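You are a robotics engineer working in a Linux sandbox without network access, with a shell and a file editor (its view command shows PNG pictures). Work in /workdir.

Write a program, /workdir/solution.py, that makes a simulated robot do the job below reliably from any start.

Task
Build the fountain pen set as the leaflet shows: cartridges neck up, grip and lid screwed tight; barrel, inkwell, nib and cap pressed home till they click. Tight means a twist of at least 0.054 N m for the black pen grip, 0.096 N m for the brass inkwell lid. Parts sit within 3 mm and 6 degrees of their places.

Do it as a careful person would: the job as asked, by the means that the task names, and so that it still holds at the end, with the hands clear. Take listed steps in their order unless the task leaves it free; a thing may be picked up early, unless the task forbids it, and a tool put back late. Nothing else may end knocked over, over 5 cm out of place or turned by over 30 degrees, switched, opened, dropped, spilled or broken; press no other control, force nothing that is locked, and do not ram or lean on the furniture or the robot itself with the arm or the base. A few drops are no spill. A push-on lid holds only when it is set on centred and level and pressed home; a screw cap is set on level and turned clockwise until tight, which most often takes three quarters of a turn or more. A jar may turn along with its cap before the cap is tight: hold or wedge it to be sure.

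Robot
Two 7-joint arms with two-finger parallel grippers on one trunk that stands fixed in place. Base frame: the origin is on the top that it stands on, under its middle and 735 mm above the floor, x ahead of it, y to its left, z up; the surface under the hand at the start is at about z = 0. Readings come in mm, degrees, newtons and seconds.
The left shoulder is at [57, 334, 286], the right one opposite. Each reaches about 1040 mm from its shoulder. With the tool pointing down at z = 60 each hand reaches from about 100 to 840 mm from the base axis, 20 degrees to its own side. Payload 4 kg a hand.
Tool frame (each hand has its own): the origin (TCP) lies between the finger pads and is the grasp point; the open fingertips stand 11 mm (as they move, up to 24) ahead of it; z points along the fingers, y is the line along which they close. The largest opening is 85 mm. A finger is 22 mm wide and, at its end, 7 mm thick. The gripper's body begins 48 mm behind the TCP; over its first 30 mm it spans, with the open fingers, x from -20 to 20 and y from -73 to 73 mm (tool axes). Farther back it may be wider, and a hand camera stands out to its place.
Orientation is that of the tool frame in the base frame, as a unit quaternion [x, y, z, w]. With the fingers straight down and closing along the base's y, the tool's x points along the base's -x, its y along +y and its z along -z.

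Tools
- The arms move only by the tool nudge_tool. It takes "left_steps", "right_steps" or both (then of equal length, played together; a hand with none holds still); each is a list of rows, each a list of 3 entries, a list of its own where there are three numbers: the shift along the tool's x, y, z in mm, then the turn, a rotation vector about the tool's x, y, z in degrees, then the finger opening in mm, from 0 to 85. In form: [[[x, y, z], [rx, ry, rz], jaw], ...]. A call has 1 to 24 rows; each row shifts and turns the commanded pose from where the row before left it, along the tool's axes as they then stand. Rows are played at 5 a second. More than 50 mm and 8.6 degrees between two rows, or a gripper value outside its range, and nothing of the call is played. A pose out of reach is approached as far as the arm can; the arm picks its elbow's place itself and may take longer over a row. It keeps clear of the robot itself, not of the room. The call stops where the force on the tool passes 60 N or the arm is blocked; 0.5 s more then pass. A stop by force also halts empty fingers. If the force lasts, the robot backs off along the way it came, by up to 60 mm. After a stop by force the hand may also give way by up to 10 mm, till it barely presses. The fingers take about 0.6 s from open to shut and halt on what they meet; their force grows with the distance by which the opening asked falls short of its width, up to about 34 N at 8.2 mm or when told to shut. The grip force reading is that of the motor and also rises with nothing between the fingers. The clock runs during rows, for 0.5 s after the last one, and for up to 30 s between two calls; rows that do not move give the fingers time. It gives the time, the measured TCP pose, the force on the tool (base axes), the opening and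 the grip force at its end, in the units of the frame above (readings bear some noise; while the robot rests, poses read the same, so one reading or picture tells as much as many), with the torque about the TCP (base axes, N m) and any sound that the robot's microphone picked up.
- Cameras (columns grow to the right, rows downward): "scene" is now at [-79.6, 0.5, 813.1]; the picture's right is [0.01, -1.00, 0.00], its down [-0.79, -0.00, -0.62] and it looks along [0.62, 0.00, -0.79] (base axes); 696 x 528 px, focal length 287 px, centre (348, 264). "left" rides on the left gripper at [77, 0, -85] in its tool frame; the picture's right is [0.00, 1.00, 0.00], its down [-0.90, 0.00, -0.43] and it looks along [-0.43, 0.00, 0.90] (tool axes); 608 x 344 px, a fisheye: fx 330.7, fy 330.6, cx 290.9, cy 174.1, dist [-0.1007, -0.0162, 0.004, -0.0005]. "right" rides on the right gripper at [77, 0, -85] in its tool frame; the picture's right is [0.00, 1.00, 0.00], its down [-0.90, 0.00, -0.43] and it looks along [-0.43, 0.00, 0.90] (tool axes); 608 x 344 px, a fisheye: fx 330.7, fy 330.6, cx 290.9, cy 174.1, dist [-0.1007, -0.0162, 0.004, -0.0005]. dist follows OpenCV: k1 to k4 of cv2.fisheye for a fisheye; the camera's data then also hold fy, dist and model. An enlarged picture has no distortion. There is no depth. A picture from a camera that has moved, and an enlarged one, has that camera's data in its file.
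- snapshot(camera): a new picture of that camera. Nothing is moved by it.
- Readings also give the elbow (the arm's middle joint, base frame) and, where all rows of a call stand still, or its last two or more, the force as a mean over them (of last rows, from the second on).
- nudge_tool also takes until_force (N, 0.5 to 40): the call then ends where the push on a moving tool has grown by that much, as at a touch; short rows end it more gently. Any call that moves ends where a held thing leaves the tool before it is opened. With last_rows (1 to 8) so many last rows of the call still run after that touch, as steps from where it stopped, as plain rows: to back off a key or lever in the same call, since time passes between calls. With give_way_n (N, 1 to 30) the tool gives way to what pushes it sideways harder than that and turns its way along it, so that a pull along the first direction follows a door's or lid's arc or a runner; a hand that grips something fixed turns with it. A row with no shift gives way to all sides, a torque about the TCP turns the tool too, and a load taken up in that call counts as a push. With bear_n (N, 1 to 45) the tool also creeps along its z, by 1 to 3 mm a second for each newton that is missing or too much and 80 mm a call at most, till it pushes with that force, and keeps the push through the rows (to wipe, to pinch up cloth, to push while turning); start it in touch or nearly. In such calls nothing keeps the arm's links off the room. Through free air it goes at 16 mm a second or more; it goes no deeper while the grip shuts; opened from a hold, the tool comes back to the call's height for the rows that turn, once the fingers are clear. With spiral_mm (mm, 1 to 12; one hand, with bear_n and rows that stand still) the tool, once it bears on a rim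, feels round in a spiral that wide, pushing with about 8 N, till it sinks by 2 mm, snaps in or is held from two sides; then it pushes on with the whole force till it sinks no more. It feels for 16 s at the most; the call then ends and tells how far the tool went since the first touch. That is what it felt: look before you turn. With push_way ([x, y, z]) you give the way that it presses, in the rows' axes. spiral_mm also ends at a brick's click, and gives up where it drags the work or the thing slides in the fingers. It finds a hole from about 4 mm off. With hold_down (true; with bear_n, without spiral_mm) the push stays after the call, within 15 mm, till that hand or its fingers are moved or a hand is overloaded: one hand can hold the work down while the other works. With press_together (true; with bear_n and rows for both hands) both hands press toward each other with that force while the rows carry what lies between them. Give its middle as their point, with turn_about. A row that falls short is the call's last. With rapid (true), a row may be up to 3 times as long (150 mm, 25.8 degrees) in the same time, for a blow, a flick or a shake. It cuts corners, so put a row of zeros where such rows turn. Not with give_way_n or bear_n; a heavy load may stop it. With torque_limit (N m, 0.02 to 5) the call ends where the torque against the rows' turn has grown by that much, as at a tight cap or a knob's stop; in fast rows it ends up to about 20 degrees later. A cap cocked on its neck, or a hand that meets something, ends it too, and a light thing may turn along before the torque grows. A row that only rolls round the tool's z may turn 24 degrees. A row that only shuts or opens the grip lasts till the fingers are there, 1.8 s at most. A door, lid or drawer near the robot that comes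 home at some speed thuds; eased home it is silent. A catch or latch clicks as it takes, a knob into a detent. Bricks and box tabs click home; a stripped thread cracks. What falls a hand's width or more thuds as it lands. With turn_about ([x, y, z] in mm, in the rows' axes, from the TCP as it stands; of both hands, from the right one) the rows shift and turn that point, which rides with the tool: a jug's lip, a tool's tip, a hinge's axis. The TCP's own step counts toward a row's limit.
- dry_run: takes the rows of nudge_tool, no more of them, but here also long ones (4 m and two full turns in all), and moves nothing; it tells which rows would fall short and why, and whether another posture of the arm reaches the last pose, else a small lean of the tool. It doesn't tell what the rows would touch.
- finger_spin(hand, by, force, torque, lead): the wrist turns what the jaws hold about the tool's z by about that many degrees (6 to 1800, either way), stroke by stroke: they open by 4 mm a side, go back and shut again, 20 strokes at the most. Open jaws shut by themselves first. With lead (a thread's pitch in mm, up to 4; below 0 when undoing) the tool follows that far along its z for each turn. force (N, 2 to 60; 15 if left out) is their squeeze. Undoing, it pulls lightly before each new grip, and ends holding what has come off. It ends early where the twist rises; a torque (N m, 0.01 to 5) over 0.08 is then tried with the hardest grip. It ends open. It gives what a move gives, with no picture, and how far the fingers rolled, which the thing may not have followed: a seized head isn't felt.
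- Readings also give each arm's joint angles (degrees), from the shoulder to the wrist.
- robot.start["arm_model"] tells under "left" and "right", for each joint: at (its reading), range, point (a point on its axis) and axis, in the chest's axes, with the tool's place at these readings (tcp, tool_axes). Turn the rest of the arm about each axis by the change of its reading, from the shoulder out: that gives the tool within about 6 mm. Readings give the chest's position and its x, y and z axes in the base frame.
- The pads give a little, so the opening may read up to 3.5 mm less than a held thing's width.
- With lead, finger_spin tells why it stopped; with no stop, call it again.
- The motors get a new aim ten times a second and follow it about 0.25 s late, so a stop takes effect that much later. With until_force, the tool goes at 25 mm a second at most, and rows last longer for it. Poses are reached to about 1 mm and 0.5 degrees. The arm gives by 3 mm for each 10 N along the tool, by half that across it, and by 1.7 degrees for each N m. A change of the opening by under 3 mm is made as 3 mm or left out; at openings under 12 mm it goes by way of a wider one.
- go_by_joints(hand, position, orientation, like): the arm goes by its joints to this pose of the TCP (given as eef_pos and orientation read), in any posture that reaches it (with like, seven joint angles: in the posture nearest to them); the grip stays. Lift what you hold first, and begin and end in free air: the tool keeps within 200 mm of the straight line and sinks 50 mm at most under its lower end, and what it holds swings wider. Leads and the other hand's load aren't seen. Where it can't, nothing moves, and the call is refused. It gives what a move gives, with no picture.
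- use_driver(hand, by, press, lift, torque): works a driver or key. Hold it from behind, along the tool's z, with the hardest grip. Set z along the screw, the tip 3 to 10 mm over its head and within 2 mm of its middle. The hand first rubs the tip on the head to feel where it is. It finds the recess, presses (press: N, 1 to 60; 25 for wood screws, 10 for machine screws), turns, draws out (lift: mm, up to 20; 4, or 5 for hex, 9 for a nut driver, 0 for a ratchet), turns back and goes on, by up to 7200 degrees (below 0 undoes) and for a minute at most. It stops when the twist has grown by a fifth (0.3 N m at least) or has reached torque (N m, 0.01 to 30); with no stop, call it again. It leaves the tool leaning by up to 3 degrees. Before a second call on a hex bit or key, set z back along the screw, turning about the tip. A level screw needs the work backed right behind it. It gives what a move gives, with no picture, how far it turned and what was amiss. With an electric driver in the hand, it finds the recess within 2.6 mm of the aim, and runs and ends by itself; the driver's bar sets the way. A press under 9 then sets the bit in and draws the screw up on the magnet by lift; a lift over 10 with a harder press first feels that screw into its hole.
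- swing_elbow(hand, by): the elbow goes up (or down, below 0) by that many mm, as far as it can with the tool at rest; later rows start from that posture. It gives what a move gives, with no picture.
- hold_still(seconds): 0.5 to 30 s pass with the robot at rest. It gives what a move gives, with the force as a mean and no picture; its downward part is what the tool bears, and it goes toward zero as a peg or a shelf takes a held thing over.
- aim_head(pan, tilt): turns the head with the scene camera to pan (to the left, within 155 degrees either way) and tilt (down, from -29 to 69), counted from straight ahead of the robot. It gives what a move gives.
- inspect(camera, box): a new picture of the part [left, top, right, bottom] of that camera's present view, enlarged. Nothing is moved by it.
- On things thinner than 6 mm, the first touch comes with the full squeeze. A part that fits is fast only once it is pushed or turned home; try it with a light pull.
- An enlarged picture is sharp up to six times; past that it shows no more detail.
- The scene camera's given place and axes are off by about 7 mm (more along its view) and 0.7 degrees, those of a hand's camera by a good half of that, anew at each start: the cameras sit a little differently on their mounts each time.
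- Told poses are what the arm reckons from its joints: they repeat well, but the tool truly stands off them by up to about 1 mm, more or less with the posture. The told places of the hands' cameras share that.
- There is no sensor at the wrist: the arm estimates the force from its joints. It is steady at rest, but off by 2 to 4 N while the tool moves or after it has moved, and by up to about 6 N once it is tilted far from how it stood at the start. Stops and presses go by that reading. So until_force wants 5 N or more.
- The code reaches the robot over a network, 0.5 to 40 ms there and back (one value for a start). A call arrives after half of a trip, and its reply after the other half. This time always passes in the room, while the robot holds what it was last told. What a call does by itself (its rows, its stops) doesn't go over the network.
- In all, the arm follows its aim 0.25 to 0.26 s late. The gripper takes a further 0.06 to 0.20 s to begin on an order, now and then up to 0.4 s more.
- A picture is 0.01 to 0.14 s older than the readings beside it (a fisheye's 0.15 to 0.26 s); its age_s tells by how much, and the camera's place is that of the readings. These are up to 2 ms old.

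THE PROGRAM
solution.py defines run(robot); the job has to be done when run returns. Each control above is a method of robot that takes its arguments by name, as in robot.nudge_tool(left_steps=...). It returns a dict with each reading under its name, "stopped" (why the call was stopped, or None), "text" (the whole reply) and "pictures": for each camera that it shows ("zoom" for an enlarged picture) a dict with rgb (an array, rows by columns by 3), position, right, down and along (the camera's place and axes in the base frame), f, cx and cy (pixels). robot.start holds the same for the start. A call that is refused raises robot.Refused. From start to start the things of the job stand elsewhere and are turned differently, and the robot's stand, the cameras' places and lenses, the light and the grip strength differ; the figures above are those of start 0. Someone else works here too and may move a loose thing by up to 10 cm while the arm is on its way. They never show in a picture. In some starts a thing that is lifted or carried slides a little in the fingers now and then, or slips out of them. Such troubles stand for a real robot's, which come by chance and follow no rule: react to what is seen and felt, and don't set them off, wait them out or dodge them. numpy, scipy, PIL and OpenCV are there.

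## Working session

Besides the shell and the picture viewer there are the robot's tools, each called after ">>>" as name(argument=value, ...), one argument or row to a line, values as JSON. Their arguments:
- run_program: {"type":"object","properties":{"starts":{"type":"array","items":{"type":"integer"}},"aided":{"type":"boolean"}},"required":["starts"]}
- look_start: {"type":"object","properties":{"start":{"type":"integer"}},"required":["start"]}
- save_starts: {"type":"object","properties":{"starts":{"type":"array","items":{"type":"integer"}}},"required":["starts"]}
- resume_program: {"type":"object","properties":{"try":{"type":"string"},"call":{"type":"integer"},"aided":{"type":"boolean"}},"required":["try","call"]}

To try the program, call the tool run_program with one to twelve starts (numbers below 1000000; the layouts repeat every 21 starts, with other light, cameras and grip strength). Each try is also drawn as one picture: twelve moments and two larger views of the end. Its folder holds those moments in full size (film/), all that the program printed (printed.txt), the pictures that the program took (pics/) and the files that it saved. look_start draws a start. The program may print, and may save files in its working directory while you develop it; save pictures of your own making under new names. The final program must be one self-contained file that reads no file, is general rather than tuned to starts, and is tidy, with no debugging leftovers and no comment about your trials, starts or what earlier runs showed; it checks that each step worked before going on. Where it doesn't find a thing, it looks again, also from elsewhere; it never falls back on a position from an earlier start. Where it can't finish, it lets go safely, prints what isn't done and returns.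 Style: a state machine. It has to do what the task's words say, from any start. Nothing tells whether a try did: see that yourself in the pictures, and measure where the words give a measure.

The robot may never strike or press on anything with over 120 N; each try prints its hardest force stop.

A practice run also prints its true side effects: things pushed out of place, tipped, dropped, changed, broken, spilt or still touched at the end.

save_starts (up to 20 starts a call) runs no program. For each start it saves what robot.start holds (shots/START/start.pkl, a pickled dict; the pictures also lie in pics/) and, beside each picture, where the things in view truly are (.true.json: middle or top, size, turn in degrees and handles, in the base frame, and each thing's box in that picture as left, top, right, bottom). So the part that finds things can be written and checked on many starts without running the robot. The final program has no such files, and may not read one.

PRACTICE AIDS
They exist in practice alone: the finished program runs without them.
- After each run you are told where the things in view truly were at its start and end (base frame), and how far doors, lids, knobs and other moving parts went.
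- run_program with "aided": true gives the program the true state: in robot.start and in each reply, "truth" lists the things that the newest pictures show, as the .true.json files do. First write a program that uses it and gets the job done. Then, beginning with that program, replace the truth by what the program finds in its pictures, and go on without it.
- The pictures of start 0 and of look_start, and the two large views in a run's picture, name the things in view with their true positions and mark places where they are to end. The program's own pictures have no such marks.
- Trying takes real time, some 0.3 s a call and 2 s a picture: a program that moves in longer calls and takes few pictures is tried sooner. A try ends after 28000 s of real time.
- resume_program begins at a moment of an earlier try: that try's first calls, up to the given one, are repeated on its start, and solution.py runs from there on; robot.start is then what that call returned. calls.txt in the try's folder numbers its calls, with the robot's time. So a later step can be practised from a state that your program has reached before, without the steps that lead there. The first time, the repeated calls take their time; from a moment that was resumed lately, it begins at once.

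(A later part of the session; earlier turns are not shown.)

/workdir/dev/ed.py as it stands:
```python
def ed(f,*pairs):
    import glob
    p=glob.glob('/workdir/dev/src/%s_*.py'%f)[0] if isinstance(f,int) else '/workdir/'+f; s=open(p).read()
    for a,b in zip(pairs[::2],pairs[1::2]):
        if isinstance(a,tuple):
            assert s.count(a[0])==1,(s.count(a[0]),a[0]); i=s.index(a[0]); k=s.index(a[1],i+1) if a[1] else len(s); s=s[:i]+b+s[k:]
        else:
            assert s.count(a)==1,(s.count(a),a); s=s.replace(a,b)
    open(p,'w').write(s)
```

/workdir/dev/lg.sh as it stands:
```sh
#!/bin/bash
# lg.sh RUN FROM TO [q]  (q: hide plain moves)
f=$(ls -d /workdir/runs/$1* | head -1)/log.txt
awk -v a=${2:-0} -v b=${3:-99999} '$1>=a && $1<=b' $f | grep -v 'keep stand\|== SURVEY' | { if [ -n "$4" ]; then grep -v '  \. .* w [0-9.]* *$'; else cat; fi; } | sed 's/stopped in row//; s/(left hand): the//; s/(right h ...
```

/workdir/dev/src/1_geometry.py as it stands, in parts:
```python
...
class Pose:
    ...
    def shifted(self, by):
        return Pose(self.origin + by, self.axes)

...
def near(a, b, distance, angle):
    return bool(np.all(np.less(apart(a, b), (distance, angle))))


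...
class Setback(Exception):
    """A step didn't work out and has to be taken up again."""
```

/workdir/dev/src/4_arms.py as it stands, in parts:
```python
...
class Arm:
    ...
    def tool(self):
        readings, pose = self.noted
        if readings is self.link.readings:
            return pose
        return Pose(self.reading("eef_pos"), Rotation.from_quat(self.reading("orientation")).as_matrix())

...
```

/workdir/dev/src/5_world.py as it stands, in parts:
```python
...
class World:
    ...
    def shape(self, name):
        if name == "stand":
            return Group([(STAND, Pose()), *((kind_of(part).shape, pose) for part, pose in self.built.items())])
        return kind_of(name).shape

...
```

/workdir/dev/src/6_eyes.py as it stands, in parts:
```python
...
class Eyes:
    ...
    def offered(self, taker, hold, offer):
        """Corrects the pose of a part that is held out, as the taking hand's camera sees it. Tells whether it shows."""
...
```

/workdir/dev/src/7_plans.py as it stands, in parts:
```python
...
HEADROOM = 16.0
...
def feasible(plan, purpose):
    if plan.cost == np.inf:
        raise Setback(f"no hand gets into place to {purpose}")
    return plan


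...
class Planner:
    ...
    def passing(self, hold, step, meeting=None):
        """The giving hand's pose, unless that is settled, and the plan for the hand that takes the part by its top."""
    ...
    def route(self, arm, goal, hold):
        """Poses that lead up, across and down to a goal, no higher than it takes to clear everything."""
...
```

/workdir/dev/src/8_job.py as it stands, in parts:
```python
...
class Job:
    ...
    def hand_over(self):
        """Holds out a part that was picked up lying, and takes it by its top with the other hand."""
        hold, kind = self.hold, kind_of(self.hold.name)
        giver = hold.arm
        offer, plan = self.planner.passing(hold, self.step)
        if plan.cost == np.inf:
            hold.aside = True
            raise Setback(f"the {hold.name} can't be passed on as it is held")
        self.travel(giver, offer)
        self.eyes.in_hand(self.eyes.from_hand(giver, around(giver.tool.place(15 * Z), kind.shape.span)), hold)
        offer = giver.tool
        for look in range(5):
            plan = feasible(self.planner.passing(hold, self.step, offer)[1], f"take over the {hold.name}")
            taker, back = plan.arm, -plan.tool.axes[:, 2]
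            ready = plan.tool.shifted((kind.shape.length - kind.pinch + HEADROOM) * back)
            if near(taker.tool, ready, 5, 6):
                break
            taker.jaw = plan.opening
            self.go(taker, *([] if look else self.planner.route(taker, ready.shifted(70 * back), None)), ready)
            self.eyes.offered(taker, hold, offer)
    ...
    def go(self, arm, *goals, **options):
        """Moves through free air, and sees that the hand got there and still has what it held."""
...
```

```bash
cd /workdir/dev; export OMP_NUM_THREADS=1; python - <<'EOF'
from ed import ed
ed(8,('''        offer = giver.tool
        for look in range(5):''','''        else:
            hold.aside = True
            raise Setback(f"it is unclear'''),'''        offer, seen = giver.tool, False
        for _ in range(5):
            plan = feasible(self.planner.passing(hold, self.step, offer)[1], f"take over the {hold.name}")
            taker, back = plan.arm, -plan.tool.axes[:, 2]
            ready = plan.tool.shifted((kind.shape.length - kind.pinch + HEADROOM) * back)
            if seen and near(taker.tool, ready, 5, 6):
                break
            taker.jaw = plan.opening
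            way = [] if near(taker.tool, ready, 25, 180) else self.planner.route(taker, ready.shifted(70 * back), None)
            self.go(taker, *way, ready)
            seen = self.eyes.offered(taker, hold, offer) or seen
''')
EOF
cd /workdir/runs; grep -H "slipped" 03[2-9]*/log.txt 04[0-6]*/log.txt | sed 's#/log.txt:##; s/!! SETBACK the//; s/slipped.*//' | awk '{printf "%s:%s:%s%s ", $1,$2,$4,$5}'; echo; cd ../dev; ./lg.sh 046_start46 1 999 q | grep -B3 "nowhere" | cut -c1-120; ./lg.sh 046_start54 1 999 q | grep -B3 "nowhere" | cut -c1-120; ./lg.sh 045_start35 1 999 | grep -B7 "slipped" | cut -c1-140
```

```text
032_start1:351:cartridge2 032_start1:383:cartridge2 033_start19:126:grip 033_start5:316:lid 037_start10:55:cartridge1 037_start3:374:cartridge3 038_start10:215:cap 038_start10:412:cartridge3 038_start6:186:nib 040_start11:318:lid 041_start12:65:cartridge1 041_start12:262:cap 041_start12:316:inkwell 041_start12:359:lid 041_start12:372:lid 041_start13:32:barrel 041_start13:87:cartridge1 041_start13:282:cap 041_start13:342:inkwell 041_start13:387:lid 041_start13:473:cartridge2 041_start14:32:barrel 041_start14:100:cartridge1 041_start14:260:nib 041_start14:380:cap 041_start14:481:lid 041_start14:580:cartridge2 041_start14:637:cartridge3 042_start12:391:lid 045_start35:286:lid 045_start35:300:lid 046_start18:277:lid 046_start50:295:cap 
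 211 423 plan pick left at [297.4 -62.3 34.3] swing -73 lean 0 cost 4.2 open 32
 215 431 keep cap 0.03 [289.2 -70.7 17.4] err [ 7.1 60.5 0.1] tilt 91/90 yaw 42.5/149.0
 215 431 == EXAMINE cap
 215 431 !! SETBACK the cap is nowhere in sight
 244 479 plan pick right at [ 306.1 -171.5 46.5] swing -6 lean 8 cost 2.8 open 58
 247 485 keep inkwell 0.02 [ 289.4 -177.5 9. ] err [-17.6 -89.5 -0. ] tilt 0/0 yaw 23.4/-66.0
 247 485 == EXAMINE inkwell
 247 485 !! SETBACK the inkwell is nowhere in sight
 281 507 plan pick right at [ 298.3 -368.6 37.4] swing -58 lean 8 cost 3.7 open 48
 282 510 r 10 {'uf': 12.0} [ 297.6 -369. 37. ] F [ 1.5 -0.3 1.6] w 48.4 
 283 512 r 3 [ 297.5 -369. 37.1] F [ 1.4 -0.4 1.8] w 32.4 
 284 513 r 2 [ 296.8 -368.8 46.8] F [ 1.1 -0.5 -0.7] w 32.4 
 285 515 r 7 [ 297.7 -368.8 77. ] F [-0.7 -1.6 -0.8] w 32.4 
 285 515 == INSERT lid
 286 518 r 20 [422.7 75.7 121.9] F [ 0. -0.4 1. ] w 0.0 16 held thing left the tool; the comm 
 286 518 !! SETBACK the lid slipped out of the fingers
--
 295 536 plan pick left at [407.3 12.3 50. ] swing 43 lean 0 cost 0.7 open 48
 296 540 l 9 {'uf': 12.0} [407.3 12.9 50.6] F [0.7 0. 0.7] w 48.4 
 297 542 l 3 [407.7 12.1 50.7] F [0.4 0. 0.5] w 31.6 
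 298 542 l 2 [407.6 11.9 60.9] F [ 0.8 -0.3 -0.7] w 31.6 
 299 544 l 6 [407.7 12.9 89.8] F [ 1.1 0.9 -0.3] w 31.6 
 299 544 == INSERT lid
 300 546 l 7 [430. 108.4 102.8] F [0.2 0.4 1.1] w 0.0 5 held thing left the tool; the comman 
 300 546 !! SETBACK the lid slipped out of the fingers
```

```bash
cd /workdir; ls dev dev/src; wc -l dev/src/*.py; cat dev/build.sh
```

```text
dev:
base.py
build.sh
cal1.py
cal2.py
cal3.py
cal4.py
cal5.py
calw.py
cap_data.py
cap_t.py
caps.pkl
clip_data.py
clip_t.py
clips.pkl
dbg.py
dims.py
e1.py
e10.py
e11.py
e12.py
e13.py
e14.py
e15.py
e16.py
e17.py
e18.py
e19.py
e2.py
e20.py
e3.py
e4.py
e5.py
e6.py
e7.py
e8.py
e9.py
ed.py
first_full.py
fit0.py
flip_t.py
free_t.py
ih.pkl
ih2_t.py
ih_t.py
inj.py
lay.py
lg.sh
lib.py
log.py
mk.sh
mont.py
mounts.pkl
nib_data.py
nib_t.py
nibs.pkl
off_data.py
off_t.py
offs.pkl
ok.py
pic.py
pk.py
rp.py
seat2_t.py
seat_t.py
sight_data.py
sight_t.py
sights.pkl
sil.py
src
st.sh
surv_t.py
tplan.py
tr.py
tsurvey.py
turns.py
wire2.py

dev/src:
1_geometry.py
2_shapes.py
3_vision.py
4_arms.py
5_world.py
6_eyes.py
7_plans.py
8_job.py
   129 dev/src/1_geometry.py
   209 dev/src/2_shapes.py
   246 dev/src/3_vision.py
   118 dev/src/4_arms.py
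   158 dev/src/5_world.py
   392 dev/src/6_eyes.py
   338 dev/src/7_plans.py
   532 dev/src/8_job.py
  2122 total
#!/bin/bash
cat /workdir/dev/src/[0-9]_*.py "$@" > /workdir/solution.py
```

```bash
cd /workdir; cat dev/src/8_*.py
```

```text
# --------------------------------------------------------------------- job

MAX_SETBACKS = 12   # for one step; setting its part aside counts as one
MAX_BALKS = 2       # a part that fails so often to get fast is taken off again
TOUCH = 7.0         # the force that ends a feeling move
BUMP = 12.0         # the force that ends a move close by things
GIVE = 0.3          # how far the arm gives for each newton
GRIP_TWIST, LID_TWIST = 0.078, 0.22


def foot_height(arm, tool_at):
    """The height in the stand's frame of a held part, given the tool's pose as a function of that height."""
    return arm.tool.origin[2] - tool_at(0).origin[2]


class State(enum.Enum):
    ORIENT = enum.auto()
    SURVEY = enum.auto()
    SWEEP = enum.auto()
    EXAMINE = enum.auto()
    PICK = enum.auto()
    SET_DOWN = enum.auto()
    HAND_OVER = enum.auto()
    INSERT = enum.auto()
    PUSH = enum.auto()
    SCREW = enum.auto()
    RESEAT = enum.auto()
    SQUARE = enum.auto()
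    CHECK = enum.auto()
    RECOVER = enum.auto()
    FINISH = enum.auto()
    DONE = enum.auto()


class Job:
    """The state machine: each state has a method of its name that returns the next state."""

    def __init__(self, robot):
        self.link, self.world = Link(robot), World()
        self.arms = [Arm(self.link, "left"), Arm(self.link, "right")]
        self.eyes, self.planner = Eyes(self.link, self.world), Planner(self.world, self.arms)
        self.steps = list(STEPS)
        self.hold = None
        self.oriented = self.examined = self.fastened = self.askew = False
        self.clicks_due = 1
        self.turned = 0.0
        self.setbacks = self.balks = 0

    def run(self):
        state = State.ORIENT
        while state is not State.DONE:
            try:
                state = getattr(self, state.name.lower())()
            except Setback as setback:
                print(f"{state.name}: {setback}")
                self.setbacks += 1
                state = State.RECOVER
            if state is not State.DONE and self.setbacks + self.planner.detours > MAX_SETBACKS:
                state = State.FINISH

    @property
    def step(self):
        return self.steps[0]

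    def onward(self):
        """The state that takes the present step on from where it stands."""
        if self.hold and (self.hold.aside or self.hold.setbacks >= 3):
            return State.SET_DOWN
        if self.hold:
            return State.HAND_OVER if self.hold.slant > 45 else State.INSERT
        if self.step.part not in self.world.built:
            return State.PICK
        if not self.fastened and self.balks >= MAX_BALKS:
            self.eyes.lose(self.step.part, Fit(self.world.stand @ self.world.built[self.step.part], SEEN))
            return State.EXAMINE
        if not self.fastened:
            return State.SCREW if self.step.fastening == "screw" else State.PUSH
        if self.link.clicks < self.clicks_due:
            return State.RESEAT
        return State.SQUARE if self.askew else State.CHECK

    def missing(self):
        known = [*self.world.loose, *self.world.built, *self.held()]
        return [name for name in ("stand", self.step.part) if name not in known]

    def has_lead(self, least):
        """Tells whether the step's part alone is missing, and there is a lead to it with at least this score."""
        return self.missing() == [self.step.part] and best_fit(self.eyes.leads.get(self.step.part, [])).score >= least

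    def held(self):
        return [self.hold.name] if self.hold else []

    # States

    def orient(self):
        """Finds the board, and checks the cameras against the fingers and against each other."""
        for arm in self.arms:
            arm.unfold()
        self.eyes.find_board()
        racks, expected, seen = ("pen rack", "cartridge rack"), [], []
        for arm, rack in zip(self.arms, racks):
            expected.append(self.world.fixed[rack][1].origin)
            heading = bearing(expected[-1] - arm.shoulder)
            self.travel(arm, pointing_down(expected[-1], heading).at_height(215), 85.0)
            seen.append(self.eyes.calibrate(arm, rack))
        turn = wrap(bearing(seen[1] - seen[0]) - bearing(expected[1] - expected[0]))
        board = self.world.board.turned(turn * Z, np.mean(expected, 0))
        self.eyes.move_board(board.shifted(np.mean(seen, 0) - np.mean(expected, 0)))
        self.oriented = True
        return State.SURVEY

    def survey(self):
        """With both hands out of the way, looks over the board from the head."""
        for arm in self.arms:
            self.park(arm)
        self.eyes.survey(self.held())
        self.examined = False
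        if self.has_lead(SEEN):
            return State.EXAMINE
        return State.SWEEP if self.missing() else self.onward()

    def sweep(self):
        """Looks for what is missing from elsewhere: with the hands' cameras, from beyond the board."""
        for arm in [arm for arm in self.arms if not (self.hold and self.hold.arm is arm)]:
            for along in (300, 0):
                spot = self.world.board.place((-arm.side * along, 0, 0))
                self.travel(arm, pointing_down(spot + 70 * X, 0).at_height(280), 85.0)
                self.eyes.scan(arm, spot, self.missing())
                if not self.missing():
                    return self.onward()
        if "stand" in self.missing():
            raise Setback("the stand is nowhere in sight")
        return State.EXAMINE

    def examine(self):
        """Follows the leads to the missing part, and looks at each spot closely from two sides."""
        name = self.step.part
        while self.eyes.leads.get(name):
            spot, pictures = self.eyes.follow_lead(name), []
            for plan in self.planner.viewpoints(spot):
                self.travel(plan.arm, plan.hover, 85.0)
                pictures.append(self.eyes.from_hand(plan.arm, around(spot, kind_of(name).shape.span / 2 + 35)))
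            if self.eyes.examine(name, pictures, spot):
                self.examined = True
                if self.balks < MAX_BALKS:
                    self.world.build_in(self.step)
                return self.onward()
        raise Setback(f"the {name} is nowhere in sight")

    def pick(self):
        """Goes over the part, looks at it unless that has just been done, grasps it and lifts it."""
        name = self.step.part
        plan = self.planner.pick(self.step)
        for _ in range(0 if self.examined else 3):
            self.travel(plan.arm, plan.hover, plan.opening)
            if not self.eyes.sight(plan.arm, name):
                return State.EXAMINE
            plan = self.planner.pick(self.step)
            if near(plan.arm.tool.at_height(0), plan.hover.at_height(0), 5, 8):
                break
        else:
            self.travel(plan.arm, plan.hover, plan.opening)
        arm = plan.arm
        self.descend(plan, plan.tool)
        idle = arm.upthrust
        self.grasp(plan)
        part = self.world.loose.pop(name)
        self.hold = Hold(arm, name, plan.tool.inverse() @ part, plan.aside)
        self.eyes.leads.clear()
        if not self.withdraw(arm, plan.hover.origin[2], idle):
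            self.hold, self.world.loose[name], self.balks = None, part, 0
            self.world.build_in(self.step)
            raise Setback(f"the {name} is stuck")
        return self.onward()

    def set_down(self):
        """Sets the held part down where the board is free."""
        hold, plan = self.hold, self.planner.free_spot(self.hold)
        self.travel(hold.arm, plan.hover)
        hold.arm.move(plan.tool.shifted(8 * Z), pace=5, until_force=BUMP)
        hold.arm.move(plan.tool.shifted(-1.5 * Z), pace=2, until_force=TOUCH)
        self.expect_held()
        self.hold, self.world.loose[hold.name] = None, plan.tool @ hold.part
        hold.arm.set_jaw(plan.opening)
        hold.arm.shift(plan.rise * Z)
        self.planner.detours += 1
        return State.SURVEY

    def hand_over(self):
        """Holds out a part that was picked up lying, and takes it by its top with the other hand."""
        hold, kind = self.hold, kind_of(self.hold.name)
        giver = hold.arm
        offer, plan = self.planner.passing(hold, self.step)
        if plan.cost == np.inf:
            hold.aside = True
            raise Setback(f"the {hold.name} can't be passed on as it is held")
        self.travel(giver, offer)
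        self.eyes.in_hand(self.eyes.from_hand(giver, around(giver.tool.place(15 * Z), kind.shape.span)), hold)
        offer, seen = giver.tool, False
        for _ in range(5):
            plan = feasible(self.planner.passing(hold, self.step, offer)[1], f"take over the {hold.name}")
            taker, back = plan.arm, -plan.tool.axes[:, 2]
            ready = plan.tool.shifted((kind.shape.length - kind.pinch + HEADROOM) * back)
            if seen and near(taker.tool, ready, 5, 6):
                break
            taker.jaw = plan.opening
            way = [] if near(taker.tool, ready, 25, 180) else self.planner.route(taker, ready.shifted(70 * back), None)
            self.go(taker, *way, ready)
            seen = self.eyes.offered(taker, hold, offer) or seen
        else:
            hold.aside = True
            raise Setback(f"it is unclear how the {hold.name} is held")
        if taker.move(ready.shifted(-4 * back), plan.tool, pace=5, until_force=BUMP):
            self.planner.failed.append((taker, plan.tool))
            raise Setback(f"the {taker.name} hand met something on its way to the {hold.name}")
        self.expect_held()
        self.grasp(plan)
        giver.set_jaw(giver.width + 16)
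        self.hold = Hold(taker, hold.name, plan.tool.inverse() @ offer @ hold.part)
        giver.shift(-60 * offer.axes[:, 2])
        self.park(giver)
        if hold.slant > 120:  # a hand that comes from the level may flip its wrist
            self.park(taker)
        return State.INSERT

    def insert(self):
        """Carries the part over its place, feels it in, presses it as far as the fingers can, and lets go."""
        step, hold = self.step, self.hold
        arm = hold.arm
        plan = self.planner.seating(step)(arm, hold.part)
        if plan.cost == np.inf:
            hold.aside = True
            raise Setback(f"the {step.part} can't be put in as it is held")
        turn = (self.world.stand.inverse() @ plan.tool @ hold.part).yaw
        turn -= wrap(turn, kind_of(step.part).symmetry or 15)
        self.fastened, self.turned, self.balks = False, 0.0, 0
        self.travel(arm, plan.hover)
        for nearer in (0, 1.5, -1.5):  # the camera is least sure of the distance
            tool_at = self.aim(turn, nearer * level(heading_and_lean(arm.tool)[0]))
            idle = arm.upthrust
            if self.feel_in(arm, step, tool_at) or not self.withdraw(arm, plan.hover.origin[2], idle):
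                break
        else:
            self.planner.failed.append((arm, plan.tool))
            raise Setback(f"the {step.part} doesn't go in")
        if step.fastening != "screw":
            self.fastened = self.press(arm, step, tool_at(step.let_go).origin[2], idle, step.let_go == step.home)
        if self.fastened and step.part == "cap":  # the pen has play in its socket, and pressing may have leant it
            arm.shift(((self.world.stand @ step.seat(0)).origin - middle_of(CAP, arm.tool @ hold.part)) * (1, 1, 0), pace=2)
        self.world.built[step.part] = step.seat(step.home if self.fastened else foot_height(arm, tool_at))
        self.hold = None
        self.let_go(plan)
        return self.onward()

    def push(self):
        """Presses the part home: on its top with the shut fingertips, but the nib by its collar."""
        step, kind = self.step, kind_of(self.step.part)
        by_collar = step.part == "nib"
        plans = (self.planner.at_part(step.part, kind.pinch, kind.width) if by_collar
                 else self.planner.at_part(step.part, kind.shape.length, 0.0, gap=0))
        plan = feasible(cheapest(plans), f"press the {step.part} home")
        arm, home = plan.arm, self.approach(plan)
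        proud, idle = max(0.0, self.world.built[step.part].origin[2] - step.home), arm.upthrust
        self.descend(plan, home.shifted((proud + 5 * (not by_collar)) * Z))
        self.grasp(plan)
        arm.move(home, pace=2, until_force=TOUCH)
        self.fastened = self.press(arm, step, home.origin[2], idle)
        self.world.built[step.part] = step.seat(step.home + (0 if self.fastened else arm.tool.origin[2] - home.origin[2]))
        self.let_go(plan)
        if not self.fastened:
            self.balk("doesn't go home")
        return self.onward()

    def screw(self):
        """Runs the part down its thread stroke by stroke, then twists it till it proves tight."""
        step = self.step
        plan, stroke = self.planner.strokes(step)
        arm, home = plan.arm, self.approach(plan)
        whole = 360.0 * step.turns
        overrun, prove = (-40, self.prove_grip) if step.part == "grip" else (30, self.prove_lid)

        def start():
            return home.shifted(max(0.0, 1 - self.turned / whole) * (step.let_go - step.home) * Z)

        self.descend(plan, start())
        for _ in range(40):
            angle = min(stroke, whole + overrun - self.turned)
            if angle > 5:
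                self.grasp(plan, plan.width - 2)  # so light a grasp slips before the thread takes harm
                self.turned += angle
                arm.roll(angle, 15 if self.turned < whole - 30 else 4, sink=1 + angle / whole * (step.let_go - step.home))
            else:
                self.fastened = prove(plan, min(75.0, stroke))
            arm.set_jaw(plan.opening)
            if self.fastened:
                break
            self.go(arm, start(), roll_pace=20)
        self.askew = step.part == "grip"
        self.let_go(plan)
        if not self.fastened:
            self.balk("doesn't get tight")
        return self.onward()

    def reseat(self):
        """A click is missing: tries the topmost clicking part with a light pull, and presses it in anew if it comes."""
        clicking = [step for step in STEPS if step.fastening == "click" and step.part in self.world.column(self.step.spot)]
        step, kind = clicking[-1], kind_of(clicking[-1].part)
        plans = self.planner.at_part(step.part, kind.pinch, kind.width, kind.headings)
        plan = feasible(cheapest(plans), f"hold the {step.part}")
        self.descend(plan, self.approach(plan))
        self.grasp(plan)
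        arm, home, clicks = plan.arm, plan.arm.tool, self.link.clicks

        def tool_at(height):
            return home.shifted((height - step.home) * Z)

        arm.shift((max(other.clear - other.home for other in clicking) + 8) * Z, pace=2, until_force=5)
        if foot_height(arm, tool_at) < step.home + 4:
            self.clicks_due = clicks
            arm.move(home, pace=2)
        else:
            self.clicks_due, idle = self.link.clicks + 1, arm.upthrust
            if self.feel_in(arm, step, tool_at):
                self.press(arm, step, home.origin[2], idle)
        self.let_go(plan)
        if self.link.clicks < self.clicks_due:
            raise Setback(f"the {step.part} doesn't click in")
        return self.onward()

    def square(self):
        """Turns the barrel back to the middle of its play in the socket, if the screwing has taken that up."""
        kind = kind_of("barrel")
        plan = feasible(cheapest(self.planner.at_part("barrel", 57.0, kind.width, kind.headings, (0,))), "square the barrel")
        square = self.approach(plan)
        for _ in range(3):
            turn = self.eyes.barrel_turn(plan.arm, self.step)
            if abs(turn) < 2.5:
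                break
            self.descend(plan, square.turned(turn * Z))
            self.grasp(plan)
            plan.arm.roll(turn + np.copysign(2, turn), 2)
            self.let_go(plan)
        self.askew = False
        return self.onward()

    def check(self):
        """Sees that the part sits where it should, and goes on to the next step."""
        step = self.step
        plans = self.planner.at_part(step.part, kind_of(step.part).shape.length + HEADROOM, 20.0)
        self.approach(feasible(cheapest(plans), f"look at the {step.part}"))
        proud = self.world.built[step.part].origin[2] - step.home
        if proud > (3.0 if step.fastening == "screw" else 6.0):
            self.balk(f"stands {proud:.1f} mm proud")
        self.world.built[step.part] = step.seat(step.home)
        print(f"The {step.part} is in place.")
        self.steps.pop(0)
        if not self.steps:
            return State.FINISH
        self.fastened, self.setbacks, self.balks = False, 0, 0
        self.clicks_due = self.link.clicks + (self.step.fastening == "click")
        self.planner.start_afresh()
        self.eyes.leads.clear()
        return State.SURVEY

    def recover(self):
        """Frees the empty hands from whatever they were at."""
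        if not self.oriented:
            return State.ORIENT
        if self.hold:
            self.hold.setbacks += 1
        for arm in self.arms:
            if not (self.hold and self.hold.arm is arm) and not near(arm.tool, arm.rest, 10, 10):
                arm.set_jaw(min(85.0, max(arm.jaw, arm.width + 8 * (arm.jaw < arm.width - 1))))
                arm.shift(-45 * arm.tool.axes[:, 2], until_force=25)
                self.park(arm)
        return State.EXAMINE if self.has_lead(SURE) else State.SURVEY

    def finish(self):
        """Sets down what is still held, takes the hands clear and tells what isn't done."""
        for action in [self.set_down] * bool(self.hold) + [functools.partial(self.park, arm) for arm in self.arms]:
            try:
                action()
            except Setback as setback:
                print(f"FINISH: {setback}")
        print("Not done: " + ", ".join(step.part for step in self.steps) if self.steps else "The pen set is built.")
        return State.DONE

    # Actions

    def balk(self, how):
        self.fastened, self.balks = False, self.balks + 1
        raise Setback(f"the {self.step.part} {how}")

    def go(self, arm, *goals, **options):
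        """Moves through free air, and sees that the hand got there and still has what it held."""
        for stretch in (goals, goals[-1:]):
            stopped = arm.move(*stretch, **options)
            self.expect_held()
            if stopped:
                break
            if near(arm.tool, goals[-1], 3, 2):
                return
        self.planner.failed.append((arm, goals[-1]))
        raise Setback(f"the {arm.name} hand didn't get to its goal: {stopped or 'it fell short'}")

    def travel(self, arm, goal, opening=None):
        self.park(self.planner.other(arm))
        arm.jaw = arm.jaw if opening is None else opening
        self.go(arm, *self.planner.route(arm, goal, self.hold))

    def park(self, arm):
        if near(arm.tool, arm.rest, 10, 10):
            return
        stopped = arm.move(*self.planner.route(arm, arm.rest, self.hold))
        self.expect_held()
        if stopped:
            raise Setback(f"the {arm.name} hand didn't get out of the way: {stopped}")
        if arm.tool.origin[2] < arm.rest.origin[2] - 30:
            self.go(arm, arm.tool.at_height(arm.rest.origin[2]))
        arm.unfold()
        self.expect_held()

    def descend(self, plan, tool):
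        """Lines the hand up over a pose and lowers it there, with the fingers as the plan has them."""
        arm = plan.arm
        arm.jaw = plan.opening
        stopped = arm.move(raised(tool, arm.tool.origin[2] - 4 - tool.origin[2]), tool, pace=5, until_force=BUMP)
        if stopped and not near(arm.tool, tool, 2.5, 3):
            self.planner.failed.append((arm, plan.tool))
            raise Setback(f"the {arm.name} hand met something on its way down")

    def grasp(self, plan, jaw=0.0):
        if not -3.6 < plan.arm.set_jaw(jaw) - plan.width < 4:
            raise Setback(f"the fingers closed to {plan.arm.width:.0f} mm instead of {plan.width:.0f}")

    def expect_held(self):
        if self.hold and self.hold.arm.width < 3:
            hold, self.hold = self.hold, None
            middle = middle_of(kind_of(hold.name).shape, hold.arm.tool @ hold.part)
            self.eyes.lose(hold.name, Fit(Pose(middle).at_height(self.world.relief().under(middle, 4) - 14), SEEN))
            raise Setback(f"the {hold.name} slipped out of the fingers")

    def let_go(self, plan):
        plan.arm.set_jaw(plan.opening)
        plan.arm.shift((self.world.top_at(self.step.spot) + HEADROOM + fingertip(0) - plan.arm.tool.origin[2]) * Z)

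    def approach(self, plan):
        """Goes over the step's part on the stand and looks; returns the plan's pose, corrected by what is seen."""
        believed = self.world.stand @ self.step.seat(0)
        self.travel(plan.arm, plan.hover, max(plan.opening, 24.0))
        seen = self.eyes.seated(plan.arm, self.step)
        if seen is None:
            self.planner.failed.append((plan.arm, plan.tool))
            raise Setback(f"the {self.step.part} isn't on the stand")
        return upright(seen.origin, self.world.stand.yaw).at_height(believed.origin[2]) @ believed.inverse() @ plan.tool

    def aim(self, turn, offset):
        """Lines the held part up over its place, with an offset; returns the tool's pose as a function of the part's height."""
        step, hold = self.step, self.hold
        arm, shape = hold.arm, kind_of(step.part).shape

        def tool_at(height):
            return frame @ step.seat(height, turn) @ hold.part.inverse()

        for _ in range(3):
            mouth = self.world.stand.place((*step.spot, step.entered))
            picture = self.eyes.from_hand(arm, np.vstack([around(mouth, 50), (arm.tool @ hold.part).place(shape.corners)]))
            part = self.eyes.in_hand(picture, hold)
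            if step.part == "cap" and hold.part.axes[0, 0] < 0.68:
                hold.aside = True
                raise Setback("the cap's clip is turned too far from the camera to be lined up")
            host = self.eyes.host(picture.screened([(shape, part)], mouth, 100), step)
            sway = host.place((*step.spot, step.entered)) - self.world.stand.place((*step.spot, step.entered))
            frame = self.world.stand.shifted(sway * (1, 1, 0) + offset)
            if near(arm.tool, tool_at(step.clear + HEADROOM), 3, 2):
                break
            self.go(arm, tool_at(step.clear + HEADROOM), pace=10)
        return tool_at

    def feel_in(self, arm, step, tool_at):
        """Lowers a part till it bears; if that is on a rim, feels round for the hole. Tells whether it is in."""
        arm.move(tool_at(step.clear + 4), pace=5, until_force=BUMP)
        arm.move(tool_at(step.let_go - 1.5), pace=2, until_force=TOUCH)
        self.expect_held()
        touch, clicks, lid = foot_height(arm, tool_at), self.link.clicks, step.part == "lid"
        cocked = lid and not near(arm.tool.at_height(0), tool_at(0).at_height(0), 1.3, 3)
        if cocked or touch > step.entered:
            arm.play([arm.row()] * 3, bear_n=10, spiral_mm=3, push_way=(-Z @ arm.tool.axes).tolist())
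            self.expect_held()
        foot = foot_height(arm, tool_at)
        caught = lid and (foot < touch - 3 or self.link.clicks < clicks)  # only a lid on its thread tugs at the inkwell
        return foot <= step.entered or caught

    def withdraw(self, arm, height, idle):
        """Lifts the held part, unless something else would come along. Tells whether it is lifted."""
        seat, clicks = arm.tool, self.link.clicks
        for goal in (seat.shifted(10 * Z), seat.at_height(height)):
            arm.move(goal, pace=5)
            self.expect_held()
            if idle - arm.upthrust > TOUCH or self.link.clicks < clicks:
                arm.move(seat, pace=2, until_force=BUMP)
                return False
        return True

    def press(self, arm, step, goal, idle, to_home=True):
        """Pushes down harder step by step till the part clicks or bottoms, then eases off. Tells whether it is home."""
        clicks = step.fastening == "click"
        limit, lowest = 48.0 if clicks else 22.0, goal - (2.5 if to_home else 0.0)
        for _ in range(25):
            push, height = arm.upthrust - idle, arm.tool.origin[2]
            if clicks and self.link.clicks >= self.clicks_due or push > limit or height < lowest + 0.5:
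                break
            arm.shift(-min(3.0, (limit + 4 - push) * GIVE) * Z, pace=1.5)
        if push > 5:
            arm.shift((push - 2) * GIVE * Z)
        bottomed = to_home and push > limit and height < goal + (0.7 if clicks else 3.0)
        return bool(clicks and self.link.clicks >= self.clicks_due or bottomed)

    def prove_grip(self, plan, angle):
        """Turns the grip on by an angle at most; tells whether the twist twice rose to more than is asked for."""
        replies = (self.link.call("finger_spin", hand=plan.arm.name, by=by, force=25, torque=GRIP_TWIST) for by in (angle, 25))
        return all("torque" in (reply["stopped"] or "") for reply in replies)

    def prove_lid(self, plan, angle):
        """Turns the lid on by an angle at most; tells whether the twist rose at once to more than is asked for."""
        self.grasp(plan, plan.width - 4)
        before = plan.arm.tool
        return bool(plan.arm.roll(min(angle, 36), 1.5, torque_limit=LID_TWIST)) and apart(before, plan.arm.tool)[1] < 14


def run(robot):
    Job(robot).run()
```

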